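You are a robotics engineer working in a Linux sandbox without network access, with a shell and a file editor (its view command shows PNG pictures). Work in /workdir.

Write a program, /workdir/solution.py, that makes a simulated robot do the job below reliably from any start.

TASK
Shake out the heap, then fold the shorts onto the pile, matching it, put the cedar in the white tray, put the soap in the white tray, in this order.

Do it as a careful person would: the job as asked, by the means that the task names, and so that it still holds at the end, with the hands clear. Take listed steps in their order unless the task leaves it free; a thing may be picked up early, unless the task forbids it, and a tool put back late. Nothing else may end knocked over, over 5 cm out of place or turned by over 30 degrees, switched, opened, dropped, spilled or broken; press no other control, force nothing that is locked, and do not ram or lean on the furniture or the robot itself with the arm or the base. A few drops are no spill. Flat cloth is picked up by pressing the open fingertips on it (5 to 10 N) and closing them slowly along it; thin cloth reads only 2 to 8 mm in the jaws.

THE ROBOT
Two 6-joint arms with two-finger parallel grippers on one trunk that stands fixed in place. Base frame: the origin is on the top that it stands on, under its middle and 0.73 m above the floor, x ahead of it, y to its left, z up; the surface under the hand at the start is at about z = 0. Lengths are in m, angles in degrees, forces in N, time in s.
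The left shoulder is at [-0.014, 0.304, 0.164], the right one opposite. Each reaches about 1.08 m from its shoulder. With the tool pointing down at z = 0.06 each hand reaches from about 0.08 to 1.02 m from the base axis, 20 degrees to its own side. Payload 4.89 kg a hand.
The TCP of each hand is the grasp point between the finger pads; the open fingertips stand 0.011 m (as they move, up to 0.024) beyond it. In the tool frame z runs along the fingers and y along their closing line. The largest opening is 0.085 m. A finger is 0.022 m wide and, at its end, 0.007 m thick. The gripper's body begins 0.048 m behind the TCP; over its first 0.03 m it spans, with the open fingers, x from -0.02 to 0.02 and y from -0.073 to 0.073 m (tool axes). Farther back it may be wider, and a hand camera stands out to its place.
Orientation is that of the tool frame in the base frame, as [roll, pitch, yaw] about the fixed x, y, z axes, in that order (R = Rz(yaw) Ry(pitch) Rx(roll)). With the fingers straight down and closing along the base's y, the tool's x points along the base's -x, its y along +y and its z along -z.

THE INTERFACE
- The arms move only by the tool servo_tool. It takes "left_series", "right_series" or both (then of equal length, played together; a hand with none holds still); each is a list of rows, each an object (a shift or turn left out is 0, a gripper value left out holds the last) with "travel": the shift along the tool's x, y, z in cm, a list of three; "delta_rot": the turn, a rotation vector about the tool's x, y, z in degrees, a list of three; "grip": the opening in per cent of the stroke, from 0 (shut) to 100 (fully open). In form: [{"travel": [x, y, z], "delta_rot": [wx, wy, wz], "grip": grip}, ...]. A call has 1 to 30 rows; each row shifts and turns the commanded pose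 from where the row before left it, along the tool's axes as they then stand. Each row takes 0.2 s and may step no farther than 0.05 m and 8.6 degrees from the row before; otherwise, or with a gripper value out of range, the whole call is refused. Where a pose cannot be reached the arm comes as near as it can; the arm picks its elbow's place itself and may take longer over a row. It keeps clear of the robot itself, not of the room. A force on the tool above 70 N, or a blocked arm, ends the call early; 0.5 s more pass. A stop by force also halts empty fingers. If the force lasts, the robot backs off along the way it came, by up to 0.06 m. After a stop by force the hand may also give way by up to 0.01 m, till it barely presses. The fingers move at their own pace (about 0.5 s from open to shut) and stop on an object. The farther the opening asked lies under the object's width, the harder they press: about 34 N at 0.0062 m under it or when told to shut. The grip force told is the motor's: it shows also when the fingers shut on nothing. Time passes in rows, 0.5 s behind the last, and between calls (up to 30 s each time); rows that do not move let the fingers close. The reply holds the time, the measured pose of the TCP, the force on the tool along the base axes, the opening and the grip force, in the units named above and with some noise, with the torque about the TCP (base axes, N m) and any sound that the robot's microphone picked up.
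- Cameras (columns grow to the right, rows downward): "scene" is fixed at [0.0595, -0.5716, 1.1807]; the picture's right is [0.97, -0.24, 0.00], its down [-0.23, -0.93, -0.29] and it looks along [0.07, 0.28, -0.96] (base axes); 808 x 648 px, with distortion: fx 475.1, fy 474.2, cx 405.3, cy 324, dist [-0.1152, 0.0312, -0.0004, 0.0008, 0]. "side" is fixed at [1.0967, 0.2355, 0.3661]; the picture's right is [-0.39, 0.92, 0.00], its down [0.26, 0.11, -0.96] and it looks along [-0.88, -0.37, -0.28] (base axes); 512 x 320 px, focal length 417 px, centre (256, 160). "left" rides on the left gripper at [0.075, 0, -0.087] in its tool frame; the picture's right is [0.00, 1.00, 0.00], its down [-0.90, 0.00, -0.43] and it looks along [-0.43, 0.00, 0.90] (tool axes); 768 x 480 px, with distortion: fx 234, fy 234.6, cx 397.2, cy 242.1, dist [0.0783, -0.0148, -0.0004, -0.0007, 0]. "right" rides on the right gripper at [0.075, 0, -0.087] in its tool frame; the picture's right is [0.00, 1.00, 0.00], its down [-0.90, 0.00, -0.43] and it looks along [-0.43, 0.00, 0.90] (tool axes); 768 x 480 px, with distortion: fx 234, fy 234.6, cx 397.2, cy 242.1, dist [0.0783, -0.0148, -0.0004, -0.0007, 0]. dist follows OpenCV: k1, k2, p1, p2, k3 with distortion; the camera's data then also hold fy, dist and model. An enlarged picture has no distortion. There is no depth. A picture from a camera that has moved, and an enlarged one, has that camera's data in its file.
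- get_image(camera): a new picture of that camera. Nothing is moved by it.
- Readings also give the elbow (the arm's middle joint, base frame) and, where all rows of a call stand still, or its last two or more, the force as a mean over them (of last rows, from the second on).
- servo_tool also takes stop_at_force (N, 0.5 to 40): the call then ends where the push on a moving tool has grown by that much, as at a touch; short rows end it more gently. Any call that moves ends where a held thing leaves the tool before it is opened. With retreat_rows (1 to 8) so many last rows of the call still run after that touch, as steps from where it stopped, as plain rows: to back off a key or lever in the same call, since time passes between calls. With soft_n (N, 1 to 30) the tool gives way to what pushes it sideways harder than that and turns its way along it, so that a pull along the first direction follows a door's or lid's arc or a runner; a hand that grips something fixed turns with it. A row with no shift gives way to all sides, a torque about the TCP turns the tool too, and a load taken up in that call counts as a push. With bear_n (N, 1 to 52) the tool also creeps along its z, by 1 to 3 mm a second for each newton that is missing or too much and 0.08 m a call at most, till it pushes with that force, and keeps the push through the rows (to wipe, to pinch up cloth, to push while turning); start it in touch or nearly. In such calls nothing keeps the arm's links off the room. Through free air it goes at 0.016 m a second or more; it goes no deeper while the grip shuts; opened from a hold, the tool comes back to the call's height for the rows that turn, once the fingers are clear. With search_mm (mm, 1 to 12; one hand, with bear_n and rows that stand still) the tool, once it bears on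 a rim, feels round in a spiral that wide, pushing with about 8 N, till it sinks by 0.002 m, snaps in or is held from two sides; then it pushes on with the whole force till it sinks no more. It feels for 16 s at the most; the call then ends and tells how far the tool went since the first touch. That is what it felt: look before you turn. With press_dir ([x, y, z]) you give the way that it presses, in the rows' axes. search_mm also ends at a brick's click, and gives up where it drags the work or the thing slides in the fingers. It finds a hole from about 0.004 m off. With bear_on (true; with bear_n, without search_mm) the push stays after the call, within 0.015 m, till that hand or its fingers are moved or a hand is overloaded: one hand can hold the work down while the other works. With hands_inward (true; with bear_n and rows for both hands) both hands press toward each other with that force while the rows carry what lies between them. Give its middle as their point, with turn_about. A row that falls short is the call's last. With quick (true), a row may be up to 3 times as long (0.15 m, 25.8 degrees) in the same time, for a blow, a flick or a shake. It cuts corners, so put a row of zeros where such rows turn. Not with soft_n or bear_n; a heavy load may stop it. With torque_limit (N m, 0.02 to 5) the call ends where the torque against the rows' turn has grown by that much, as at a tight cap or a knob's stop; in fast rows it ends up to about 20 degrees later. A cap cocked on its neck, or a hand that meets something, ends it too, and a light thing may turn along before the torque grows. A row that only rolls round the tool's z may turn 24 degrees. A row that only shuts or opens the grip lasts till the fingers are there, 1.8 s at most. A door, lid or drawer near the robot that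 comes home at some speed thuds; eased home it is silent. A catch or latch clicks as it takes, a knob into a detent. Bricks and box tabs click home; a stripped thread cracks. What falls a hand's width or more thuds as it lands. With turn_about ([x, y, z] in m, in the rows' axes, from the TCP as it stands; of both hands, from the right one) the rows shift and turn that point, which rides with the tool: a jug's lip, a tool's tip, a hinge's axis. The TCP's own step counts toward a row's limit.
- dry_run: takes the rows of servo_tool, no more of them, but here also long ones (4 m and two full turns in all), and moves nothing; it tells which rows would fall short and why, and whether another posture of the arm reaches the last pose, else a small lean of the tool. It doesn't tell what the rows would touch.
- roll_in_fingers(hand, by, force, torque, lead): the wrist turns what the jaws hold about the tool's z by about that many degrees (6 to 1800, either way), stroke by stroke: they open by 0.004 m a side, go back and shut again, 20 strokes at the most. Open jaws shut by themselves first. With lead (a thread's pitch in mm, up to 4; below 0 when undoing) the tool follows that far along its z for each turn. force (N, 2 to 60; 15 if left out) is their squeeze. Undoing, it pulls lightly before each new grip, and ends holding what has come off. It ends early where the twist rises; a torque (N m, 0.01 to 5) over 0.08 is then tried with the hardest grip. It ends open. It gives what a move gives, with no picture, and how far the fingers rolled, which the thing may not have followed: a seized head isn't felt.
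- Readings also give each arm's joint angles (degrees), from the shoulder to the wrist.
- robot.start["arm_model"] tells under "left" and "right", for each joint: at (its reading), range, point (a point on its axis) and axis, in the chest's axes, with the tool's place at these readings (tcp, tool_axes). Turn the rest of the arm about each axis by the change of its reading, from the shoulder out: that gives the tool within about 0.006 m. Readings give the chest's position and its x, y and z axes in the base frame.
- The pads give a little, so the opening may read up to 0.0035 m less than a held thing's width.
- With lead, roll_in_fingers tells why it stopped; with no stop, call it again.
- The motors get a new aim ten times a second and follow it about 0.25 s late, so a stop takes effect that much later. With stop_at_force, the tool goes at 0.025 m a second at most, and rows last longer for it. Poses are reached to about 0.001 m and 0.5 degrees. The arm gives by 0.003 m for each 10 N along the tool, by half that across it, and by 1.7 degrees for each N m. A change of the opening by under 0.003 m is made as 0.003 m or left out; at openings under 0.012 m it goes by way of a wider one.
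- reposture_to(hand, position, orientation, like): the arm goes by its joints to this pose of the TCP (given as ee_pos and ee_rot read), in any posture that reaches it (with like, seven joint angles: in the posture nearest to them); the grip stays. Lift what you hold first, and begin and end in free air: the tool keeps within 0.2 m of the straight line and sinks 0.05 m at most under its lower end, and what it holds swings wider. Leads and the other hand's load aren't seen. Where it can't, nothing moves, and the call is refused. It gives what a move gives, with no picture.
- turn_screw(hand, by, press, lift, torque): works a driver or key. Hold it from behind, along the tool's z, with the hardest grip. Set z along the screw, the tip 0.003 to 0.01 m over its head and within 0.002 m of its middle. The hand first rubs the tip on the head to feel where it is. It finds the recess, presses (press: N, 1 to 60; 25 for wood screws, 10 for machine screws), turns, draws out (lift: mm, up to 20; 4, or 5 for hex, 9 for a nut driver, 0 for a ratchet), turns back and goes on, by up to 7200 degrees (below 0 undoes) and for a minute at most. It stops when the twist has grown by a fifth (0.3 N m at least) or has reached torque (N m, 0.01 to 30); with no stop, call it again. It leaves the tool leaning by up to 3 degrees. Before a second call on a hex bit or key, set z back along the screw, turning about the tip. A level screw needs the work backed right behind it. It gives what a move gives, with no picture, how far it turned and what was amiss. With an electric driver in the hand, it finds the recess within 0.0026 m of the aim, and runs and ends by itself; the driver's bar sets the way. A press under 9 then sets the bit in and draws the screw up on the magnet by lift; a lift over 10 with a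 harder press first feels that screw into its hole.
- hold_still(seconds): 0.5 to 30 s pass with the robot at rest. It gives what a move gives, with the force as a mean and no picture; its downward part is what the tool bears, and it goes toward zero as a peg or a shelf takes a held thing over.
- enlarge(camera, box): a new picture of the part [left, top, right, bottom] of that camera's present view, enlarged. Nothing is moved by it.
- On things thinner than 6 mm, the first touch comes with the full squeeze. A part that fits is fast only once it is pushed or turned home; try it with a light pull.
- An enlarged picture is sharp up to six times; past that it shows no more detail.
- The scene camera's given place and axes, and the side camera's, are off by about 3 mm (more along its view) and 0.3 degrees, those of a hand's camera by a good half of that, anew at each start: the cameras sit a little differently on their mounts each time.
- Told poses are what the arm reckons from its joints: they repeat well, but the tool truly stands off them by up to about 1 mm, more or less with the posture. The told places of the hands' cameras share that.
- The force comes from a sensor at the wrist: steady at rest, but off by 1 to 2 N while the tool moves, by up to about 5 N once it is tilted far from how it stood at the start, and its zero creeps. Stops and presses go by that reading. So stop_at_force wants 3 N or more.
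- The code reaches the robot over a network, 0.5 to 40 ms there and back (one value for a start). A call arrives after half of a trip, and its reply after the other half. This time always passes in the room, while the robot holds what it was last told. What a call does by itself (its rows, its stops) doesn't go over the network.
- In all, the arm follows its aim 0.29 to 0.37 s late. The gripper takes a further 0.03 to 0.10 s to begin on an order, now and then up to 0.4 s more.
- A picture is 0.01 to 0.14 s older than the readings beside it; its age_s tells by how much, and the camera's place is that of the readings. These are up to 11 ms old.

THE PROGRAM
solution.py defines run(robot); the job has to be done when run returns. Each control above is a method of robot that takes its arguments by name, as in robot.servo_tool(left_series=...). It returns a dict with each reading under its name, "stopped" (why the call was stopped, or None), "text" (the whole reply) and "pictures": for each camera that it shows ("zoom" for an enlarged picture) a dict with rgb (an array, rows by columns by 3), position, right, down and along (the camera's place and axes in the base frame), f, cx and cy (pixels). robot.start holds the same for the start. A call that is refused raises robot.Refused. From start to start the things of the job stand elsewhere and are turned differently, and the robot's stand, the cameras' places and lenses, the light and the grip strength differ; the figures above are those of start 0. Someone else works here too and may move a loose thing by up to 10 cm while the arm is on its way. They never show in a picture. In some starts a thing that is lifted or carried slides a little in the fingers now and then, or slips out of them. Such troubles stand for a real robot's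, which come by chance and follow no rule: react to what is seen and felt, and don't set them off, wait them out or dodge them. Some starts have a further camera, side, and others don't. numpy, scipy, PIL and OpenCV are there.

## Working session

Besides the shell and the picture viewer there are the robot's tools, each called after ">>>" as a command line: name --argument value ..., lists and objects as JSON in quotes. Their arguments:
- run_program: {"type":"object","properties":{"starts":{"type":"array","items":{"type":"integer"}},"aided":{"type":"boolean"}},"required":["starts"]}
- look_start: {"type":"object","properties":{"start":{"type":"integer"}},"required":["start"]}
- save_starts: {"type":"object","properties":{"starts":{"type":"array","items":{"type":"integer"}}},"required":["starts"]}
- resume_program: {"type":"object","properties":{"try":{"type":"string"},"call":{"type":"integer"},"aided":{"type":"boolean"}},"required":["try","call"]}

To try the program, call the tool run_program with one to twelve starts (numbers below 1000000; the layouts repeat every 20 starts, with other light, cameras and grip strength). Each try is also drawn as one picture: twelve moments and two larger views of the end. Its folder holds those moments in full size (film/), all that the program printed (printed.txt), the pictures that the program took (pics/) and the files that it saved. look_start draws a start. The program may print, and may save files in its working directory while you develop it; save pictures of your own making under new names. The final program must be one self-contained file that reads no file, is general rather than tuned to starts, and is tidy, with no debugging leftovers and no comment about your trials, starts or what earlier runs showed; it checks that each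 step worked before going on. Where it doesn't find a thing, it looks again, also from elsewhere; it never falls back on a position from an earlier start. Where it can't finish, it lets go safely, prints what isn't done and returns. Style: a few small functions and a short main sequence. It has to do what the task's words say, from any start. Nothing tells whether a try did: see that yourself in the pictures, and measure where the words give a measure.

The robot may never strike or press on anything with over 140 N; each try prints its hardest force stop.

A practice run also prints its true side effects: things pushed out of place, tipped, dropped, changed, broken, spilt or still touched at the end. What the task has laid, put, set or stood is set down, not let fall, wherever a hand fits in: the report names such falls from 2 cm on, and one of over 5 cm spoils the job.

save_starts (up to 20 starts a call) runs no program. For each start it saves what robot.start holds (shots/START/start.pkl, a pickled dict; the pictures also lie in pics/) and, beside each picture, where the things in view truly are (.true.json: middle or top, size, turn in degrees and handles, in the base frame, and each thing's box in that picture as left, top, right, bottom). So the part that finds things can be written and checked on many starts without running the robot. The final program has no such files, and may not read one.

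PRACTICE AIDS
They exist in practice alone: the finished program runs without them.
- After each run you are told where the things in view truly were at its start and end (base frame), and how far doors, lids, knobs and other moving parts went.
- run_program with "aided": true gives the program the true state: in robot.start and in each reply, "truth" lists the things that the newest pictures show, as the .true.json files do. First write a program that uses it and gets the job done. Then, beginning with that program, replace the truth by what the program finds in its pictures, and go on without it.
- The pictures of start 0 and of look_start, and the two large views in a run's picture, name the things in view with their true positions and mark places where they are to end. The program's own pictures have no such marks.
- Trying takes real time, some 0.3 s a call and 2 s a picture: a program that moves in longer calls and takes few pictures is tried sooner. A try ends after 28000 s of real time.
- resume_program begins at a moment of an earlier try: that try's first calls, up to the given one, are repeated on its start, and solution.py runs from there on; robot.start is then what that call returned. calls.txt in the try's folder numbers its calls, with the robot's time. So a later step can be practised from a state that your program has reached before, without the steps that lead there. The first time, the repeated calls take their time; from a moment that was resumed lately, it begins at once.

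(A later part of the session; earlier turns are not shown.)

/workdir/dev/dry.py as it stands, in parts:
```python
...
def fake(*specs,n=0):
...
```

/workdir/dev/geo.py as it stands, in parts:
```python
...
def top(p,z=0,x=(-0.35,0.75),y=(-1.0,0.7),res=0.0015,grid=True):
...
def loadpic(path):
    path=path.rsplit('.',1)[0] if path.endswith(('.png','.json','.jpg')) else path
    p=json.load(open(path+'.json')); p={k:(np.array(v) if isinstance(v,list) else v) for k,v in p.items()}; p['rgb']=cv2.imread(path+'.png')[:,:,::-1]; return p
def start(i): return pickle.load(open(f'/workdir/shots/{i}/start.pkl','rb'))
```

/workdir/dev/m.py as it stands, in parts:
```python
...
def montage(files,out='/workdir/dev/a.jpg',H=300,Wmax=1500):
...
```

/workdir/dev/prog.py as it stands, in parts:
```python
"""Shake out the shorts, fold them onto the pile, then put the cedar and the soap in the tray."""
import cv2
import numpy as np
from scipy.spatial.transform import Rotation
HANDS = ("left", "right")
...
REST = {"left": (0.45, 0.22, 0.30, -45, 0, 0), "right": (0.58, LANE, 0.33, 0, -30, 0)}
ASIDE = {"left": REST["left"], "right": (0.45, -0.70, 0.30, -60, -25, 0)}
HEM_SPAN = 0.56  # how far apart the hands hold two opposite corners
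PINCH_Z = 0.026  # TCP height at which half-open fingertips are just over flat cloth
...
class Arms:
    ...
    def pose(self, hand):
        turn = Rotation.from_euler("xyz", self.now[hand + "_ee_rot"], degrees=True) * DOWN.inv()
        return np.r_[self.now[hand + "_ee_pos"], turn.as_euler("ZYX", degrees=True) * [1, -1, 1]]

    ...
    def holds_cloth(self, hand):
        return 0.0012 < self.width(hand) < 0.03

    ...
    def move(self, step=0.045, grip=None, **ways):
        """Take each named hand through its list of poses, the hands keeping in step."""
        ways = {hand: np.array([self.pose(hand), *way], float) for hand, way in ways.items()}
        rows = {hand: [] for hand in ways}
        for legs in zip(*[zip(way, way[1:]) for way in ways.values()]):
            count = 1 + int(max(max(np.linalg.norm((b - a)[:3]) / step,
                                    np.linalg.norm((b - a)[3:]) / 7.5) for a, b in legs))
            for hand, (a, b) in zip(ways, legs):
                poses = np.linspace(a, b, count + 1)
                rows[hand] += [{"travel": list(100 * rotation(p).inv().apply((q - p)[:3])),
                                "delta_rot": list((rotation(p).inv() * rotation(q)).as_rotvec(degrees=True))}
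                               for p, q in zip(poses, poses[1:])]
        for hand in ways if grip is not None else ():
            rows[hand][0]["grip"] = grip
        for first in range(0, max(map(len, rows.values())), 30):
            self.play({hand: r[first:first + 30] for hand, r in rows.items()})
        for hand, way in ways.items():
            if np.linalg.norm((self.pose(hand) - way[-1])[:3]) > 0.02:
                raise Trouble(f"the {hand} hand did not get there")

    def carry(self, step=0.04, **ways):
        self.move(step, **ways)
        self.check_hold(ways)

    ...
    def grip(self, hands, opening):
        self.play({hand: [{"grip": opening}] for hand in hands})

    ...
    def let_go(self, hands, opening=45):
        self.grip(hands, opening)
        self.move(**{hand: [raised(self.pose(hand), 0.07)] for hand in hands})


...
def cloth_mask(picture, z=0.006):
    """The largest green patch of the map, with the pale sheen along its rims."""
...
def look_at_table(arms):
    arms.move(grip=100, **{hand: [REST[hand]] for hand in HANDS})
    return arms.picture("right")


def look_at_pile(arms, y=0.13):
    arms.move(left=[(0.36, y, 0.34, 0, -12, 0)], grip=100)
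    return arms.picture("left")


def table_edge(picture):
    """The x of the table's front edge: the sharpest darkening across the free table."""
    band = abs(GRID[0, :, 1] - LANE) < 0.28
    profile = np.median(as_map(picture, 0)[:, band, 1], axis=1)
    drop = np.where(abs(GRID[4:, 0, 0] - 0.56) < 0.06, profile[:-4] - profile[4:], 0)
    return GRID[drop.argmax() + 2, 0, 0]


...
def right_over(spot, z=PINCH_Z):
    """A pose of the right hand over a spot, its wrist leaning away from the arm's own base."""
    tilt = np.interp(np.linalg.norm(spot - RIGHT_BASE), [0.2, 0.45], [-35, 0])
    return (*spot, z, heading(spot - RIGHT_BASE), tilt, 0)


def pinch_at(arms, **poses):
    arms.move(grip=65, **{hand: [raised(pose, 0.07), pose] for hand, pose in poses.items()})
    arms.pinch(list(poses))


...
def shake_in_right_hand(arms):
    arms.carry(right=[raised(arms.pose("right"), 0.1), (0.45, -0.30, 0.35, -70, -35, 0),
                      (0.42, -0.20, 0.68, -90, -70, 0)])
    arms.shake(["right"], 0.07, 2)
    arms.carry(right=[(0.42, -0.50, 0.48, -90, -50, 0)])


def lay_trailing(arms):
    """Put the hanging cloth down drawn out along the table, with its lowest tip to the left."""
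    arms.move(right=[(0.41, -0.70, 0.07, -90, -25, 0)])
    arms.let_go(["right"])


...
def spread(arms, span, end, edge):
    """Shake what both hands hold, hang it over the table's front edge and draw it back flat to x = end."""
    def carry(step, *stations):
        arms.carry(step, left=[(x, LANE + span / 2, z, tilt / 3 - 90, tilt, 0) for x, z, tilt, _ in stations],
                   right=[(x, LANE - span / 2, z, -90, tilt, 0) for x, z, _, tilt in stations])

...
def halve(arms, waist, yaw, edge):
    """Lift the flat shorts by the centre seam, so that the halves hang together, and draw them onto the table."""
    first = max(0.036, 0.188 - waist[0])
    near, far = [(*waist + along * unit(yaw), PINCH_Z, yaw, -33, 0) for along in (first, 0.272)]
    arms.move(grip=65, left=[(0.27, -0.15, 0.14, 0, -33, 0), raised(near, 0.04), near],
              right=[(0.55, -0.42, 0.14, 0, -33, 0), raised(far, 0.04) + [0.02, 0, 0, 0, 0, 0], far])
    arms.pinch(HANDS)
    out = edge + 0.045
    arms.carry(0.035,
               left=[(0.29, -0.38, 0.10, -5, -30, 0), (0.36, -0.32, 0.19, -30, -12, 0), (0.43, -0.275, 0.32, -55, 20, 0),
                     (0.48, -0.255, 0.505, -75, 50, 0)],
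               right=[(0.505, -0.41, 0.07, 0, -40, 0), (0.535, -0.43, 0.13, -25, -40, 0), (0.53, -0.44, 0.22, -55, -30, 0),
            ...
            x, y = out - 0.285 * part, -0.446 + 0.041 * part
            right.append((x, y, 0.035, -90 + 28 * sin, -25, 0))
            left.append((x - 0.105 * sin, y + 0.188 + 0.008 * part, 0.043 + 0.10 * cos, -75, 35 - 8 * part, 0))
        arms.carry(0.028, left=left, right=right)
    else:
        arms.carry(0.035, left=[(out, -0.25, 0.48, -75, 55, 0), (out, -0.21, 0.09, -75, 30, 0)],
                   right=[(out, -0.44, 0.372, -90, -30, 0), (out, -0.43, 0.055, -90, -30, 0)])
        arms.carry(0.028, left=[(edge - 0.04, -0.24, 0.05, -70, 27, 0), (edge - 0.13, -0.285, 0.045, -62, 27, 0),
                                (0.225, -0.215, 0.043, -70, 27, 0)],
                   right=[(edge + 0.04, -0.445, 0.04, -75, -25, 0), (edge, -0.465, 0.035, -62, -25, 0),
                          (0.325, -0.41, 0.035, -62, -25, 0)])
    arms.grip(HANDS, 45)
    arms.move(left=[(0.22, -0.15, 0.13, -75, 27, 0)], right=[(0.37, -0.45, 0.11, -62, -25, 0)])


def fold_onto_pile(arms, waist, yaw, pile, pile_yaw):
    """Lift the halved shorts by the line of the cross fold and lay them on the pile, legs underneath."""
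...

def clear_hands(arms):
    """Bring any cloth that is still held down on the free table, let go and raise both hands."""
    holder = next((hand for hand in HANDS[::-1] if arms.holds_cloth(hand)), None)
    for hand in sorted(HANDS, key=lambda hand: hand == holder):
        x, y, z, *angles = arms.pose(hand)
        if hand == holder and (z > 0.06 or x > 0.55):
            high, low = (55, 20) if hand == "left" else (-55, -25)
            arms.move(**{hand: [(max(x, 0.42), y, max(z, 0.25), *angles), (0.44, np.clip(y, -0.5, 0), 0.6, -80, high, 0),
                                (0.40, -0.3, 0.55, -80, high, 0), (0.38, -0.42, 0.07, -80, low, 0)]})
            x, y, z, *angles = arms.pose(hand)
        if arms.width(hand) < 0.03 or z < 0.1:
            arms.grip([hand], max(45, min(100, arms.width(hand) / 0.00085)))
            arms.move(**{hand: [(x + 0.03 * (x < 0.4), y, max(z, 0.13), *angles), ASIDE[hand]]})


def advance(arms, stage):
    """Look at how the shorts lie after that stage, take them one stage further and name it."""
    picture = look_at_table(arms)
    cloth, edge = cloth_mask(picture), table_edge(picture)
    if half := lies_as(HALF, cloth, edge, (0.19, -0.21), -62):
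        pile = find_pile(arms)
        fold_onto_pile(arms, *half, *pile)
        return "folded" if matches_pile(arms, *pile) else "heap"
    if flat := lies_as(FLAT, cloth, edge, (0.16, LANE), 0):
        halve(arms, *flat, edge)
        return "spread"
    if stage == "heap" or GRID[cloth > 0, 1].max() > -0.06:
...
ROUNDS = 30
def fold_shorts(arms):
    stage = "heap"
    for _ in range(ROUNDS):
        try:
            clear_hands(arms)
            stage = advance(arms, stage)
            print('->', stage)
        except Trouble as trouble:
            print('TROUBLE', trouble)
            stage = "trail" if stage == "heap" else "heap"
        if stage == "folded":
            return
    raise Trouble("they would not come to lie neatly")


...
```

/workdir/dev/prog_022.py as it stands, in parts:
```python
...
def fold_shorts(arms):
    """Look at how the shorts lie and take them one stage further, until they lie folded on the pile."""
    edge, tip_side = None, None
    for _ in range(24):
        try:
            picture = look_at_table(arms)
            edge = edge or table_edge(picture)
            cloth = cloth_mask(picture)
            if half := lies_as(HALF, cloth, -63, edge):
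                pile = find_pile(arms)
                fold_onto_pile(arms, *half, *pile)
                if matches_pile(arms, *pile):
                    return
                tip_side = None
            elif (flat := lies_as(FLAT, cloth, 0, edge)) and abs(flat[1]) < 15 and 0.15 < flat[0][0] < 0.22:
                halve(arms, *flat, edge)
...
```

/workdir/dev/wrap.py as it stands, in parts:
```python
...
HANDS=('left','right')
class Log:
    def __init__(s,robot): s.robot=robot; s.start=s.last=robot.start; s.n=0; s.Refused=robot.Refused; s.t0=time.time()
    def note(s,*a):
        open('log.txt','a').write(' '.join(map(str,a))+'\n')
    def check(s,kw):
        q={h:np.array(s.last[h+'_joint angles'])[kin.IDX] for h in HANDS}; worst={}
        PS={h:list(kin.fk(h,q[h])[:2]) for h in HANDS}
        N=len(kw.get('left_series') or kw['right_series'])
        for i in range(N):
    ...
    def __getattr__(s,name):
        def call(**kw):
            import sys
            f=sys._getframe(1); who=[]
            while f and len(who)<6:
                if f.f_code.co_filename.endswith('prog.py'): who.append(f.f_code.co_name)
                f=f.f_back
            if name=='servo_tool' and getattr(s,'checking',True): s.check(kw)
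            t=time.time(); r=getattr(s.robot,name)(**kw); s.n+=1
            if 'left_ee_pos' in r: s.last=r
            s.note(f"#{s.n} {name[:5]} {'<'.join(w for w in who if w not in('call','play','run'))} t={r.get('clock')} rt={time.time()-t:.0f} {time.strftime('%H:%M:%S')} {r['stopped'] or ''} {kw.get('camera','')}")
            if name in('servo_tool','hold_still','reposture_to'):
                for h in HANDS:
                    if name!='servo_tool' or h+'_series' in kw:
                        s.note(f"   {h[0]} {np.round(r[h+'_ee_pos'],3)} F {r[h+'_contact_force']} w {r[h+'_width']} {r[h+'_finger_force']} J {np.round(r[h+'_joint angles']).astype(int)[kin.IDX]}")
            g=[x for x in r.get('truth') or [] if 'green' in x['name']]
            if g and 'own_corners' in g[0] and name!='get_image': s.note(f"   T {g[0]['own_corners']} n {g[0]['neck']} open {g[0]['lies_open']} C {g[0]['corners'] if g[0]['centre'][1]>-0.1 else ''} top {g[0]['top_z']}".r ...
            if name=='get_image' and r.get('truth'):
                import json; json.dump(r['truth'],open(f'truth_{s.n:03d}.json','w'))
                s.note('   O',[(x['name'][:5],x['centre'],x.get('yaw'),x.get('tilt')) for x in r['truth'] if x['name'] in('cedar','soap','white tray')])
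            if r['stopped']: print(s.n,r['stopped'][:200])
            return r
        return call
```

```bash
cd /workdir/dev; python3 - <<'E'
s=open('prog.py').read()
def rep(a,b):
    global s
    assert s.count(a)==1,(s.count(a),a); s=s.replace(a,b)
rep("def advance(arms, stage):","def advance(arms, stage, edge):")
rep("cloth, edge = cloth_mask(picture), table_edge(picture)","cloth = cloth_mask(picture)")
rep('''    stage = "heap"
    for _ in range(ROUNDS):''','''    stage, edge = "heap", table_edge(look_at_table(arms))
    for _ in range(ROUNDS):''')
rep("stage = advance(arms, stage)","stage = advance(arms, stage, edge)")
open('prog.py','w').write(s)
s=open('wrap.py').read()
rep('''            if r['stopped']: print(s.n,r['stopped'][:200])
''','''            if r['stopped']: print(s.n,r['stopped'][:200])
            if name in('servo_tool','hold_still') and set(who)&set(getattr(s,'watch',())) and who[1]!='grip':
                s.get_image(camera='side' if 'side' in s.start['pictures'] else 'scene')
''')
open('wrap.py','w').write(s)
E
cat > t11.py <<'E'
from dry import fake
import prog, numpy as np
from prog import *
A=np.array
def new():
    a=Arms(fake(n=0)); look_at_table(a); return a
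def setw(a,l,r): a.now=dict(a.now,left_width=l,right_width=r)
def t(name,f):
    print(name)
    try: f()
    except Trouble as e: print('   TROUBLE',e)
for sp in((0.3,-0.3),(0.26,-0.37),(0.2,-0.3),(0.53,-0.2),(0.53,-0.6),(0.35,-0.14),(0.27,0.15)):
    a=new(); t(f'single {sp}',lambda:(pinch_at(a,right=right_over(A(sp))),shake_in_right_hand(a),lay_trailing(a),look_at_table(a)))
for sp in((0.33,-0.33),(0.3,-0.28),(0.54,-0.35),(0.4,-0.22)):
    a=new(); a.move(right=[(0.42,-0.5,0.48,-90,-50,0)])
    t(f'catch {sp}',lambda:(a.carry(left=[(0.42, -0.22, 0.22, -80, 15, 0)], right=[(0.42, -0.87, 0.22, -90, -35, 0)]),pinch_at(a,left=(*sp,PINCH_Z,-120,25,0)),spread(a,0.54,0.115,0.565),look_at_table(a)))
for l,r in(((0.51,-0.19),(0.11,-0.67)),((0.51,-0.29),(0.09,-0.71)),((0.09,-0.1),(0.51,-0.55)),((0.1,-0.14),(0.53,-0.62)),((0.5,-0.2),(0.1,-0.64))):
    a=new(); t(f'hems {l} {r}',lambda:(pinch_at(a,left=(*l,PINCH_Z,-90,10,0),right=right_over(A(r))),spread(a,0.56,0.115,0.565),look_at_table(a)))
a=new(); t('waist',lambda:(pinch_at(a,left=(0.51,-0.24,PINCH_Z,-90,10,0),right=(0.51,-0.58,PINCH_Z,-90,-15,0)),spread(a,0.335,0.187,0.565),look_at_table(a)))
for v in(0,1):
  for wx,wy in((0.14,-0.39),(0.155,-0.41)):
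    prog.VARIANT=v; a=new(); t(f'halve {v} {wx}',lambda:(halve(a,A([wx,wy]),0,0.565),look_at_table(a),look_at_pile(a)))
for pile,py,w,y in(((0.263,0.082),8,(0.178,-0.223),-58),((0.269,0.187),-5,(0.196,-0.188),-64),((0.263,0.175),7,(0.2,-0.21),-60),((0.27,0.11),-9,(0.18,-0.21),-60)):
    a=new(); look_at_pile(a); t(f'fold {pile}',lambda:(fold_onto_pile(a,A(w),y,A(pile),py),look_at_pile(a,pile[1])))
for l,r in(((0.63,-0.12,0.3,-80,30,0),(0.63,-0.68,0.3,-90,-10,0)),((0.61,-0.27,0.4,-75,50,0),(0.61,-0.446,0.25,-90,-30,0)),((0.15,0.25,0.31,88,20,45),(0.15,0.05,0.31,88,10,45)),((0.38,0.2,0.08,88,5,30),(0.38,0.0,0.08,88,2,30)),((0.2,-0.393,0.028,0,-33,0),(0.42,-0.4,0.028,0,-33,0)),((0.52,-0.19,0.32,45,-15,0),(0.38,-0.33,0.32,45,0,0))):
  for wl,wr in((0.004,0),(0,0.004),(0.004,0.004)):
    a=new(); a.robot.checking=False
    try: a.move(left=[(0.45,0.1,0.3,l[3]/2,0,0),l],right=[r])
    except Trouble: print('setup',l)
    a.robot.checking=True
    a.holds_cloth=lambda h:dict(left=wl,right=wr)[h]>0
    t(f'clear {l[:3]} {wl} {wr}',lambda:(clear_hands(a),look_at_table(a)))
E
time python3 t11.py
```

```text
Traceback (most recent call last):
  File "/workdir/dev/t11.py", line 13, in <module>
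    a=new(); t(f'single {sp}',lambda:(pinch_at(a,right=right_over(A(sp))),shake_in_right_hand(a),lay_trailing(a),look_at_table(a)))
  File "/workdir/dev/t11.py", line 6, in new
    a=Arms(fake(n=0)); look_at_table(a); return a
                       ~~~~~~~~~~~~~^^^
  File "/workdir/dev/prog.py", line 173, in look_at_table
    arms.move(grip=100, **{hand: [REST[hand]] for hand in HANDS})
    ~~~~~~~~~^^^^^^^^^^^^^^^^^^^^^^^^^^^^^^^^^^^^^^^^^^^^^^^^^^^^
  File "/workdir/dev/prog.py", line 92, in move
    self.play({hand: r[first:first + 30] for hand, r in rows.items()})
    ~~~~~~~~~^^^^^^^^^^^^^^^^^^^^^^^^^^^^^^^^^^^^^^^^^^^^^^^^^^^^^^^^^
  File "/workdir/dev/prog.py", line 71, in play
    self.now = self.robot.servo_tool(**{hand + "_series": r for hand, r in rows.items()}, **options)
               ~~~~~~~~~~~~~~~~~~~~~^^^^^^^^^^^^^^^^^^^^^^^^^^^^^^^^^^^^^^^^^^^^^^^^^^^^^^^^^^^^^^^^
  File "/workdir/dev/wrap.py", line 47, in call
    if name in('servo_tool','hold_still') and set(who)&set(getattr(s,'watch',())) and who[1]!='grip':
                                                       ~~~^^^^^^^^^^^^^^^^^^^^^^^
TypeError: 'function' object is not iterable

real	0m0.300s
user	0m0.447s
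sys	0m0.048s
```

```bash
cd /workdir/dev; sed -i "s/set(getattr(s,'watch',()))/set(s.watch)/; s/^class Log:/class Log:\n    watch=(); checking=True/; s/getattr(s,'checking',True)/s.checking/" wrap.py; time python3 t11.py
```

```text
single (0.3, -0.3)
single (0.26, -0.37)
single (0.2, -0.3)
single (0.53, -0.2)
single (0.53, -0.6)
single (0.35, -0.14)
single (0.27, 0.15)
catch (0.33, -0.33)
catch (0.3, -0.28)
catch (0.54, -0.35)
catch (0.4, -0.22)
WARN 5 {'left board': (0.013, 7)}
WARN 6 {'left board': (0.013, 1)}
hems (0.51, -0.19) (0.11, -0.67)
hems (0.51, -0.29) (0.09, -0.71)
hems (0.09, -0.1) (0.51, -0.55)
hems (0.1, -0.14) (0.53, -0.62)
hems (0.5, -0.2) (0.1, -0.64)
waist
halve 0 0.14
WARN 3 {'between': (0.025, 'cam', 'sh', 16)}
WARN 4 {'between': (0.025, 'cam', 'sh', 1)}
halve 0 0.155
WARN 3 {'between': (0.028, 'cam', 'upper', 13)}
WARN 4 {'between': (0.028, 'cam', 'base', 1)}
halve 1 0.14
WARN 3 {'between': (0.025, 'cam', 'sh', 16)}
WARN 4 {'between': (0.025, 'cam', 'sh', 1)}
WARN 7 {'between': (0.021, 'fing', 'sh', 15)}
WARN 8 {'between': (0.024, 'fing', 'sh', 0)}
halve 1 0.155
WARN 3 {'between': (0.028, 'cam', 'upper', 13)}
WARN 4 {'between': (0.028, 'cam', 'base', 1)}
WARN 7 {'between': (0.021, 'fing', 'sh', 15)}
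WARN 8 {'between': (0.024, 'fing', 'sh', 0)}
fold (0.263, 0.082)
fold (0.269, 0.187)
fold (0.263, 0.175)
fold (0.27, 0.11)
setup (0.63, -0.12, 0.3, -80, 30, 0)
clear (0.63, -0.12, 0.3) 0.004 0
setup (0.63, -0.12, 0.3, -80, 30, 0)
clear (0.63, -0.12, 0.3) 0 0.004
setup (0.63, -0.12, 0.3, -80, 30, 0)
clear (0.63, -0.12, 0.3) 0.004 0.004
setup (0.61, -0.27, 0.4, -75, 50, 0)
clear (0.61, -0.27, 0.4) 0.004 0
setup (0.61, -0.27, 0.4, -75, 50, 0)
clear (0.61, -0.27, 0.4) 0 0.004
setup (0.61, -0.27, 0.4, -75, 50, 0)
clear (0.61, -0.27, 0.4) 0.004 0.004
setup (0.15, 0.25, 0.31, 88, 20, 45)
clear (0.15, 0.25, 0.31) 0.004 0
setup (0.15, 0.25, 0.31, 88, 20, 45)
clear (0.15, 0.25, 0.31) 0 0.004
setup (0.15, 0.25, 0.31, 88, 20, 45)
clear (0.15, 0.25, 0.31) 0.004 0.004
setup (0.38, 0.2, 0.08, 88, 5, 30)
clear (0.38, 0.2, 0.08) 0.004 0
setup (0.38, 0.2, 0.08, 88, 5, 30)
clear (0.38, 0.2, 0.08) 0 0.004
setup (0.38, 0.2, 0.08, 88, 5, 30)
clear (0.38, 0.2, 0.08) 0.004 0.004
setup (0.2, -0.393, 0.028, 0, -33, 0)
clear (0.2, -0.393, 0.028) 0.004 0
setup (0.2, -0.393, 0.028, 0, -33, 0)
clear (0.2, -0.393, 0.028) 0 0.004
setup (0.2, -0.393, 0.028, 0, -33, 0)
clear (0.2, -0.393, 0.028) 0.004 0.004
setup (0.52, -0.19, 0.32, 45, -15, 0)
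clear (0.52, -0.19, 0.32) 0.004 0
setup (0.52, -0.19, 0.32, 45, -15, 0)
clear (0.52, -0.19, 0.32) 0 0.004
setup (0.52, -0.19, 0.32, 45, -15, 0)
clear (0.52, -0.19, 0.32) 0.004 0.004
real	0m13.125s
user	0m13.229s
sys	0m0.092s
```

```bash
cd /workdir/dev; python3 - <<'E'
s=open('prog.py').read()
def rep(a,b):
    global s
    assert s.count(a)==1,(s.count(a),a); s=s.replace(a,b)
rep("0.188 - waist[0]","0.192 - waist[0]")
rep("PINCH_Z, yaw, -33, 0) for along","PINCH_Z, yaw, -35, 0) for along")
rep("(0.225, -0.215, 0.043, -70, 27, 0)","(0.22, -0.203, 0.043, -75, 27, 0)")
rep("(0.325, -0.41, 0.035, -62, -25, 0)])","(0.325, -0.398, 0.035, -62, -25, 0)])")
open('prog.py','w').write(s)
s=open('t11.py').read()
rep("right=[r])","right=[r,r])")
open('t11.py','w').write(s)
E
python3 t11.py | sed -n '/^halve/,$p'
```

```text
halve 0 0.14
halve 0 0.155
halve 1 0.14
halve 1 0.155
fold (0.263, 0.082)
fold (0.269, 0.187)
fold (0.263, 0.175)
fold (0.27, 0.11)
clear (0.63, -0.12, 0.3) 0.004 0
clear (0.63, -0.12, 0.3) 0 0.004
clear (0.63, -0.12, 0.3) 0.004 0.004
clear (0.61, -0.27, 0.4) 0.004 0
clear (0.61, -0.27, 0.4) 0 0.004
clear (0.61, -0.27, 0.4) 0.004 0.004
clear (0.15, 0.25, 0.31) 0.004 0Traceback (most recent call last):
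  File "/workdir/dev/t11.py", line 32, in <module>
    t(f'clear {l[:3]} {wl} {wr}',lambda:(clear_hands(a),look_at_table(a)))
    ~^^^^^^^^^^^^^^^^^^^^^^^^^^^^^^^^^^^^^^^^^^^^^^^^^^^^^^^^^^^^^^^^^^^^^
  File "/workdir/dev/t11.py", line 10, in t
    try: f()
         ~^^
  File "/workdir/dev/t11.py", line 32, in <lambda>
    t(f'clear {l[:3]} {wl} {wr}',lambda:(clear_hands(a),look_at_table(a)))
                                         ~~~~~~~~~~~^^^
  File "/workdir/dev/prog.py", line 439, in clear_hands
    arms.move(**{hand: [(max(x, 0.42), y, max(z, 0.25), *angles), (0.44, np.clip(y, -0.5, 0), 0.6, -80, high, 0),
    ~~~~~~~~~^^^^^^^^^^^^^^^^^^^^^^^^^^^^^^^^^^^^^^^^^^^^^^^^^^^^^^^^^^^^^^^^^^^^^^^^^^^^^^^^^^^^^^^^^^^^^^^^^^^^
                        (0.40, -0.3, 0.55, -80, high, 0), (0.38, -0.42, 0.07, -80, low, 0)]})
                        ^^^^^^^^^^^^^^^^^^^^^^^^^^^^^^^^^^^^^^^^^^^^^^^^^^^^^^^^^^^^^^^^^^^^^
  File "/workdir/dev/prog.py", line 92, in move
    self.play({hand: r[first:first + 30] for hand, r in rows.items()})
    ~~~~~~~~~^^^^^^^^^^^^^^^^^^^^^^^^^^^^^^^^^^^^^^^^^^^^^^^^^^^^^^^^^
  File "/workdir/dev/prog.py", line 71, in play
    self.now = self.robot.servo_tool(**{hand + "_series": r for hand, r in rows.items()}, **options)
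               ~~~~~~~~~~~~~~~~~~~~~^^^^^^^^^^^^^^^^^^^^^^^^^^^^^^^^^^^^^^^^^^^^^^^^^^^^^^^^^^^^^^^^
  File "/workdir/dev/wrap.py", line 35, in call
    t=time.time(); r=getattr(s.robot,name)(**kw); s.n+=1
                     ~~~~~~~~~~~~~~~~~~~~~^^^^^^
  File "/workdir/dev/dry.py", line 20, in servo_tool
    assert np.linalg.norm(row.get('travel',[0]))<=5*k and np.linalg.norm(row.get('delta_rot',[0]))<=8.6*k,row
           ^^^^^^^^^^^^^^^^^^^^^^^^^^^^^^^^^^^^^^^^^^^^^^^^^^^^^^^^^^^^^^^^^^^^^^^^^^^^^^^^^^^^^^^^^^^^^^
AssertionError: {'travel': [np.float64(-1.4291166282419794), np.float64(-0.6319617728456273), np.float64(-0.33204521984550406)], 'delta_rot': [np.float64(7.111669830577209), np.float64(-2.122774098474607), np.float64(4.381461534352648)]}
```

```bash
cd /workdir/dev; python3 - <<'E'
s=open('prog.py').read()
def rep(a,b):
    global s
    assert s.count(a)==1,(s.count(a),a); s=s.replace(a,b)
rep('''            count = 1 + int(max(max(np.linalg.norm((b - a)[:3]) / step,
                                    np.linalg.norm((b - a)[3:]) / 7.5) for a, b in legs))
''','''            changes = [abs(b - a) for a, b in legs]
            count = 1 + int(max(max(np.linalg.norm(c[:3]) / step, np.hypot(c[3] + c[5], c[4]) / 8) for c in changes))
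''')
open('prog.py','w').write(s)
E
python3 t11.py | sed -n '/^fold/,$p'; python3 - <<'E'
import pickle
for n in(13,16,18,19): print(n,pickle.load(open(f'/workdir/shots/{n}/start.pkl','rb'))['left_ee_pos'],list(pickle.load(open(f'/workdir/shots/{n}/start.pkl','rb'))['pictures']))
E
cat /workdir/solution.py
```

```text
fold (0.263, 0.082)
fold (0.269, 0.187)
fold (0.263, 0.175)
fold (0.27, 0.11)
clear (0.63, -0.12, 0.3) 0.004 0
clear (0.63, -0.12, 0.3) 0 0.004
clear (0.63, -0.12, 0.3) 0.004 0.004
clear (0.61, -0.27, 0.4) 0.004 0
clear (0.61, -0.27, 0.4) 0 0.004
clear (0.61, -0.27, 0.4) 0.004 0.004
clear (0.15, 0.25, 0.31) 0.004 0
clear (0.15, 0.25, 0.31) 0 0.004
WARN 5 {'between': (0.022, 'w3', 'w3', 7)}
clear (0.15, 0.25, 0.31) 0.004 0.004
WARN 5 {'between': (0.022, 'w3', 'w3', 7)}
clear (0.38, 0.2, 0.08) 0.004 0
clear (0.38, 0.2, 0.08) 0 0.004
clear (0.38, 0.2, 0.08) 0.004 0.004
clear (0.2, -0.393, 0.028) 0.004 0
WARN 5 {'between': (-0.027, 'cam', 'sh', 10)}
WARN 6 {'between': (-0.027, 'cam', 'sh', 0)}
WARN 7 {'between': (-0.023, 'cam', 'upper', 3)}
clear (0.2, -0.393, 0.028) 0 0.004
WARN 5 {'between': (0.006, 'w3', 'w2', 1)}
clear (0.2, -0.393, 0.028) 0.004 0.004
WARN 5 {'between': (0.006, 'w3', 'w2', 1)}
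clear (0.52, -0.19, 0.32) 0.004 0
clear (0.52, -0.19, 0.32) 0 0.004
clear (0.52, -0.19, 0.32) 0.004 0.004
13 [0.5611, -0.007, 0.3142] ['scene', 'right', 'left', 'side']
16 [0.4725, -0.0478, 0.2843] ['scene', 'right', 'left', 'side']
18 [0.3854, -0.05, 0.3502] ['scene', 'right', 'left', 'side']
19 [0.3847, -0.0531, 0.3712] ['scene', 'right', 'left', 'side']
import sys; sys.path.insert(0,'/workdir/dev')
import prog, wrap
def run(robot): prog.run(wrap.Log(robot))
```

```bash
cd /workdir/dev; python3 - <<'E'
s=open('prog.py').read()
def rep(a,b):
    global s
    assert s.count(a)==1,(s.count(a),a); s=s.replace(a,b)
def between(a,b,new):
    global s
    i=s.index(a); j=s.index(b,i); s=s[:i]+new+s[j:]
between('def clear_hands','def advance','''def clear_hands(arms):
    """After a mishap: bring any cloth that hangs from a hand down on the free table, and take both hands aside."""
    poses = {hand: arms.pose(hand) for hand in HANDS}
    holders = [hand for hand in HANDS if arms.holds_cloth(hand) and (poses[hand][2] > 0.06 or poses[hand][0] > 0.55)][-1:]
    free = [hand for hand in HANDS if hand not in holders]
    arms.grip(free, 65)
    x, _, z = np.minimum(*poses.values())[:3]
    arms.move(**{hand: [poses[hand] + [max(0, 0.34 - x), 0, max(0, 0.13 - z), 0, 0, 0]] for hand in HANDS})
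    arms.move(**{hand: [ASIDE[hand]] for hand in free})
    for hand in holders:
        high, low = (55, 20) if hand == "left" else (-55, -25)
        arms.move(**{hand: [(0.46, np.clip(poses[hand][1], -0.5, 0), 0.6, -80, high, 0),
                            (0.40, -0.3, 0.55, -80, high, 0), (0.38, -0.42, 0.07, -80, low, 0)]})
        arms.let_go([hand])
        arms.move(**{hand: [ASIDE[hand]]})


''')
rep('''            clear_hands(arms)
            stage = advance''','''            stage = advance''')
rep('''            stage = "trail" if stage == "heap" else "heap"
''','''            stage = "trail" if stage == "heap" else "heap"
            with suppress(Trouble):
                clear_hands(arms)
''')
rep('import cv2\n','from contextlib import suppress\n\nimport cv2\n')
rep('ASIDE = {"left": REST["left"],','ASIDE = {"left": (0.45, 0.30, 0.30, -45, 0, 0),')
open('prog.py','w').write(s)
s=open('t11.py').read()
rep("((0.52,-0.19,0.32,45,-15,0),","((0.32,-0.33,0.03,-120,25,0),(0.42,-0.87,0.22,-90,-35,0)),((0.11,-0.12,0.035,-87,10,0),(0.115,-0.68,0.035,-90,-35,0)),((0.52,-0.19,0.32,45,-15,0),")
open('t11.py','w').write(s)
E
python3 t11.py | sed -n '/^fold/,$p' | grep -B1 -E "WARN|TROUBLE|setup|Error"
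cat > ../solution.py <<'E'
import sys; sys.path.insert(0,'/workdir/dev')
import prog, wrap
def run(robot):
    prog.ROUNDS=11
    prog.VARIANT=int(robot.start['left_ee_pos'][0]>0.52 or robot.start['left_ee_pos'][2]>0.36)
    print('variant',prog.VARIANT)
    log=wrap.Log(robot); log.watch=('halve','fold_onto_pile')
    prog.run(log)
E
python3 - <<'E'
from dry import fake
import prog,sys
prog.ROUNDS=2
l=fake(n=13); l.watch=('halve',)
try: prog.run(l)
except Exception as e: import traceback; traceback.print_exc()
E
```

```text
clear (0.2, -0.393, 0.028) 0.004 0
WARN 5 {'left ik': (-0.14, 3), 'between': (0.019, 'w3', 'cam', 3)}
   TROUBLE the left hand did not get there
clear (0.2, -0.393, 0.028) 0 0.004
WARN 5 {'left ik': (-0.14, 3), 'between': (0.019, 'w3', 'cam', 3)}
   TROUBLE the left hand did not get there
clear (0.2, -0.393, 0.028) 0.004 0.004
WARN 5 {'left ik': (-0.14, 3), 'between': (0.019, 'w3', 'cam', 3)}
   TROUBLE the left hand did not get there
-> trail
tip [ 0.36906496 -0.22136149] [ 0.359 -0.204] 0.704
WARN 22 {'left board': (0.013, 7)}
WARN 23 {'left board': (0.013, 1)}
-> diagonal
Stopped (they would not come to lie neatly). Not done: shaking out the shorts and folding them onto the pile; putting the cedar in the tray; putting the soap in the tray
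```

```bash
cd /workdir/dev; sed -i 's/\[max(0, 0.34 - x), 0, max(0, 0.13 - z), 0, 0, 0\]/[0.06 * (x < 0.34), 0, max(0, 0.12 - z), 0, 0, 0]/' prog.py; python3 t11.py | sed -n '/^fold/,$p' | grep -B1 -E "WARN|TROUBLE|setup|Error"
```

```text
(no output)
```

>>> run_program --starts '[13,16,18,19]' --aided true

```text
start 13: the program ran to its end; ended at 294 s after 140 calls; force stops 0; side effects: none; picture: runs/023_start13/film.png
truly, at the start (base frame, m): green shorts middle [0.299, -0.269, 0.033], its own corners (two of the hem, then the upper outer ends) [[0.253, -0.259, 0.001], [0.262, -0.388, 0.001], [0.367, -0.387, 0.006], [0.392, -0.239, 0.002]], the middle of its top edge [0.319, -0.345, 0.001], 18% lying open; cedar middle [0.466, 0.002, 0.02], turned 93.0 degrees; cedar dish top [0.477, 0.217, 0.012], turned 87.0 degrees; soap middle [0.47, 0.082, 0.018], turned 78.0 degrees; white tray middle [0.477, 0.217, 0.017], turned 87.0 degrees; linen board middle [0.316, 0.13, 0.004], turned 87.0 degrees; folded orange shorts middle [0.264, 0.137, 0.032], turned 88.0 degrees; folded orange shorts middle [0.284, 0.136, 0.016], turned 86.0 degrees
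truly, at the end (base frame, m): green shorts middle [0.281, 0.13, 0.052], its own corners (two of the hem, then the upper outer ends) [[0.183, 0.24, 0.042], [0.242, 0.273, 0.046], [0.148, 0.194, 0.079], [0.163, 0.189, 0.043]], the middle of its top edge [0.111, 0.037, 0.043], 31% lying open; cedar middle [0.481, 0.245, 0.024], turned 87.0 degrees; cedar dish top [0.478, 0.217, 0.012], turned 87.0 degrees; soap middle [0.477, 0.194, 0.022], turned 87.0 degrees; white tray middle [0.478, 0.217, 0.017], turned 87.0 degrees; linen board middle [0.316, 0.13, 0.004], turned 87.0 degrees; folded orange shorts middle [0.264, 0.137, 0.032], turned 88.0 degrees; folded orange shorts middle [0.284, 0.136, 0.016], turned 86.0 degrees
variant 1
-> trail
tip [ 0.39966056 -0.31331882] [ 0.398 -0.294] 0.618
-> diagonal
waist [ 0.217 -0.099] [ 0.302 -0.585] 0.493 0.098 True
tip [ 0.34924215 -0.30305442] [ 0.348 -0.283] 0.632
-> diagonal
waist [ 0.47  -0.392] [ 0.537 -0.625] 0.242 0.013 True
-> hems
waist [ 0.549 -0.212] [ 0.564 -0.564] 0.352 0.008 True
-> spread
lies 0.5 [ 0.141 -0.397] -1.1 0.027 [0.363 0.41  0.447 0.473]
-> spread
lies 0 [ 0.185 -0.193] -61.9 0.046 [0.218 0.249 0.272 0.292]
pile [0.265 0.139] -2 2.57
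laid [[-0.14   0.147]
 [-0.148  0.158]] 0.036037203
-> folded
cedar 16 0 [0.468 0.006 0.   ]
tray 31 0 [ 0.479  0.218 -2.936]
cedar 13 0 [0.466 0.003 0.   ]
118 stopped in row 9 (left hand): the force on the tool changed by as much as was asked; the commanded pose now lies on the row's line, as far along as the tool got
122 stopped in row 9 (left hand): the force on the tool changed by as much as was asked; the commanded pose now lies on the row's line, as far along as the tool got
cedar 45 0 [ 0.483  0.244 -5.194]
tray 21 0 [ 0.478  0.218 -2.911]
soap 64 1 [  0.472   0.084 -11.31 ]
tray 21 0 [ 0.479  0.218 -2.603]
soap 45 3 [  0.471   0.083 -11.31 ]
132 stopped in row 10 (left hand): the force on the tool changed by as much as was asked; the commanded pose now lies on the row's line, as far along as the tool got
136 stopped in row 9 (left hand): the force on the tool changed by as much as was asked; the commanded pose now lies on the row's line, as far along as the tool got
soap 24 2 [ 0.479  0.196 -3.576]
tray 23 0 [ 0.479  0.219 -2.49 ]

start 16: the program ran to its end; ended at 303 s after 128 calls; force stops 0; side effects: shorts on the floor; picture: runs/023_start16/film.png
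truly, at the start (base frame, m): green shorts middle [0.299, -0.269, 0.033], its own corners (two of the hem, then the upper outer ends) [[0.253, -0.259, 0.001], [0.262, -0.388, 0.001], [0.367, -0.387, 0.006], [0.392, -0.239, 0.002]], the middle of its top edge [0.319, -0.345, 0.001], 18% lying open; cedar middle [0.462, -0.012, 0.02], turned 91.0 degrees; cedar dish top [0.481, 0.202, 0.012], turned 85.0 degrees; soap middle [0.469, 0.068, 0.018], turned 76.0 degrees; linen board middle [0.316, 0.122, 0.004], turned 85.0 degrees; folded orange shorts middle [0.264, 0.13, 0.032], turned 86.0 degrees; white tray middle [0.481, 0.202, 0.017], turned 85.0 degrees; folded orange shorts middle [0.285, 0.126, 0.016], turned 84.0 degrees
truly, at the end (base frame, m): green shorts middle [0.411, -0.933, -0.712], its own corners (two of the hem, then the upper outer ends) [[0.454, -0.781, -0.718], [0.504, -1.157, -0.721], [0.475, -1.145, -0.723], [0.558, -0.882, -0.719]], the middle of its top edge [0.523, -0.975, -0.726], 34% lying open; cedar middle [0.462, -0.012, 0.02], turned 91.0 degrees; cedar dish top [0.481, 0.202, 0.012], turned 85.0 degrees; soap middle [0.469, 0.068, 0.018], turned 76.0 degrees; white tray middle [0.481, 0.202, 0.017], turned 85.0 degrees; linen board middle [0.316, 0.122, 0.004], turned 85.0 degrees; folded orange shorts middle [0.264, 0.13, 0.032], turned 86.0 degrees; folded orange shorts middle [0.285, 0.126, 0.016], turned 84.0 degrees
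variant 0
-> trail
tip [ 0.3109421  -0.30273372] [ 0.309 -0.283] 0.64
-> diagonal
waist [ 0.562 -0.204] [ 0.557 -0.58 ] 0.376 0.005 True
-> spread
lies 0.5 [ 0.148 -0.394] 0.3 0.01 [0.396 0.447 0.484 0.511]
-> spread
lies 0 [ 0.187 -0.213] -60.2 0.087 [0.217 0.243 0.267 0.279]
tip [ 0.3689801 -0.5034496] [ 0.368 -0.488] 0.445
-> trail
tip [ 0.43732792 -0.36060128] [ 0.437 -0.342] 0.574
-> diagonal
waist [ 0.441 -0.362] [ 0.556 -0.555] 0.225 0.029 True
TROUBLE the left hand holds nothing
TROUBLE the right hand holds nothing
tip [ 0.43971962 -0.6258021 ] [ 0.445 -0.607] 0.345
-> trail
TROUBLE the shorts are not in view
TROUBLE the shorts are not in view
Stopped (they would not come to lie neatly). Not done: shaking out the shorts and folding them onto the pile; putting the cedar in the tray; putting the soap in the tray

start 18: the program ran to its end; ended at 354 s after 145 calls; force stops 0; side effects: none; picture: runs/023_start18/film.png
truly, at the start (base frame, m): green shorts middle [0.311, -0.311, 0.033], its own corners (two of the hem, then the upper outer ends) [[0.357, -0.321, 0.001], [0.348, -0.192, 0.001], [0.243, -0.193, 0.006], [0.218, -0.341, 0.002]], the middle of its top edge [0.291, -0.235, 0.001], 18% lying open; cedar middle [0.463, 0.009, 0.02], turned 88.0 degrees; cedar dish top [0.493, 0.222, 0.012], turned 82.0 degrees; soap middle [0.474, 0.088, 0.018], turned 73.0 degrees; folded orange shorts middle [0.273, 0.161, 0.032], turned 83.0 degrees; folded orange shorts middle [0.291, 0.153, 0.016], turned 81.0 degrees; linen board middle [0.324, 0.15, 0.004], turned 82.0 degrees; white tray middle [0.493, 0.222, 0.017], turned 82.0 degrees
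truly, at the end (base frame, m): green shorts middle [0.38, -0.391, 0.002], its own corners (two of the hem, then the upper outer ends) [[0.589, -0.658, -0.025], [0.585, -0.104, -0.028], [0.164, -0.218, 0.03], [0.179, -0.572, 0.023]], the middle of its top edge [0.161, -0.399, 0.014], 85% lying open; cedar middle [0.463, 0.009, 0.02], turned 88.0 degrees; cedar dish top [0.493, 0.222, 0.012], turned 82.0 degrees; soap middle [0.474, 0.088, 0.018], turned 73.0 degrees; folded orange shorts middle [0.273, 0.161, 0.032], turned 83.0 degrees; folded orange shorts middle [0.291, 0.153, 0.016], turned 81.0 degrees; linen board middle [0.324, 0.15, 0.004], turned 82.0 degrees; white tray middle [0.493, 0.222, 0.017], turned 82.0 degrees
variant 0
-> trail
tip [ 0.4636055  -0.49576086] [ 0.469 -0.477] 0.453
-> trail
tip [ 0.37461576 -0.5079331 ] [ 0.373 -0.49 ] 0.444
-> trail
tip [ 0.44170776 -0.4446292 ] [ 0.444 -0.427] 0.496
-> trail
tip [ 0.34819567 -0.33819655] [ 0.345 -0.32 ] 0.6
-> diagonal
waist [ 0.534 -0.265] [ 0.496 -0.614] 0.351 0.004 True
-> spread
lies 0.5 [ 0.149 -0.394] 0.9 0.015 [0.378 0.43  0.471 0.498]
-> spread
lies 0 [ 0.197 -0.179] -65.6 0.073 [0.205 0.225 0.24  0.277]
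tip [ 0.34385064 -0.5169163 ] [ 0.336 -0.5  ] 0.442
-> trail
tip [ 0.49111128 -0.4693637 ] [ 0.494 -0.451] 0.481
-> trail
tip [ 0.5309869  -0.30985326] [ 0.529 -0.291] 0.631
-> diagonal
waist [ 0.536 -0.234] [ 0.523 -0.594] 0.36 0.005 True
-> spread
Stopped (they would not come to lie neatly). Not done: shaking out the shorts and folding them onto the pile; putting the cedar in the tray; putting the soap in the tray

start 19: the program ran to its end; ended at 206 s after 111 calls; force stops 0; side effects: none; picture: runs/023_start19/film.png
truly, at the start (base frame, m): green shorts middle [0.299, -0.319, 0.033], its own corners (two of the hem, then the upper outer ends) [[0.253, -0.309, 0.001], [0.262, -0.438, 0.001], [0.367, -0.437, 0.006], [0.392, -0.289, 0.002]], the middle of its top edge [0.319, -0.395, 0.001], 18% lying open; cedar middle [0.489, 0.047, 0.02], turned 104.0 degrees; cedar dish top [0.459, 0.26, 0.012], turned 98.0 degrees; soap middle [0.478, 0.126, 0.018], turned 89.0 degrees; folded orange shorts middle [0.265, 0.14, 0.032], turned 99.0 degrees; folded orange shorts middle [0.282, 0.139, 0.016], turned 97.0 degrees; linen board middle [0.317, 0.144, 0.004], turned 98.0 degrees
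truly, at the end (base frame, m): green shorts middle [0.284, 0.13, 0.049], its own corners (two of the hem, then the upper outer ends) [[0.198, 0.265, 0.053], [0.236, 0.284, 0.044], [0.134, 0.165, 0.08], [0.13, 0.16, 0.046]], the middle of its top edge [0.128, -0.007, 0.053], 31% lying open; cedar middle [0.458, 0.285, 0.024], turned 98.0 degrees; cedar dish top [0.459, 0.259, 0.012], turned 98.0 degrees; soap middle [0.463, 0.235, 0.022], turned 97.0 degrees; white tray middle [0.459, 0.259, 0.017], turned 98.0 degrees; linen board middle [0.317, 0.144, 0.004], turned 98.0 degrees; folded orange shorts middle [0.265, 0.14, 0.032], turned 99.0 degrees; folded orange shorts middle [0.282, 0.139, 0.016], turned 97.0 degrees
variant 1
lies 0 [ 0.138 -0.225] -67.1 0.177 [0.176 0.202 0.193 0.183]
-> trail
tip [ 0.42772353 -0.25914738] [ 0.431 -0.24 ] 0.668
-> diagonal
lies 0.5 [ 0.1   -0.404] 0.9 0.148 [0.575 0.552 0.524 0.503]
waist [ 0.555 -0.213] [ 0.545 -0.584] 0.371 0.007 True
-> spread
lies 0.5 [ 0.152 -0.405] 0.2 0.011 [0.395 0.444 0.482 0.508]
WARN 52 {'between': (0.029, 'fing', 'sh', 15)}
-> spread
lies 0 [ 0.191 -0.189] -62.5 0.023 [0.203 0.232 0.251 0.27 ]
pile [0.265 0.141] 9 2.84
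laid [[-0.152  0.148]
 [-0.15   0.15 ]] 0.026740002
-> folded
cedar 19 0 [ 0.488  0.048 14.036]
tray 26 0 [0.458 0.259 7.943]
cedar 21 0 [ 0.487  0.046 13.241]
89 stopped in row 9 (left hand): the force on the tool changed by as much as was asked; the commanded pose now lies on the row's line, as far along as the tool got
93 stopped in row 9 (left hand): the force on the tool changed by as much as was asked; the commanded pose now lies on the row's line, as far along as the tool got
cedar 57 0 [0.457 0.285 8.13 ]
tray 20 0 [0.457 0.259 7.907]
soap 78 0 [0.477 0.126 0.   ]
tray 21 0 [0.458 0.259 8.13 ]
soap 64 3 [0.477 0.126 0.   ]
103 stopped in row 9 (left hand): the force on the tool changed by as much as was asked; the commanded pose now lies on the row's line, as far along as the tool got
107 stopped in row 9 (left hand): the force on the tool changed by as much as was asked; the commanded pose now lies on the row's line, as far along as the tool got
soap 34 0 [0.461 0.235 6.843]
tray 20 0 [0.458 0.258 8.13 ]
```

```bash
cd /workdir/dev; python3 - <<'E'
import geo,m,cv2,glob
ims=[]
for d in('023_start13','023_start19','023_start16','023_start18'):
    L=open(f'/workdir/runs/{d}/log.txt').read().split('\n')
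    calls=[l for l in L if l.startswith('#') and 'get_i' in l]
    pics=sorted(glob.glob(f'/workdir/runs/{d}/pics/*.png'))[4:]
    assert len(calls)==len(pics)
    for i,(c,f) in enumerate(zip(calls,pics)):
        X=None
        if 'matches_pile' in c: X,Y=(0.08,0.52),(-0.1,0.36)
        if 'look_at_table' in c and i>0 and 'side' in pics[i-1] and len(ims)<7: X,Y=(0.14,0.62),(-0.6,-0.08)
        if X:
            im=geo.top(geo.loadpic(f),0.055 if X[0]<0.1 else 0.006,X,Y,0.001,True); cv2.putText(im,f[14:],(30,30),0,0.5,(0,255,255),1); ims.append(im)
m.montage(ims,H=440)
E
```

```text
(no output)
```

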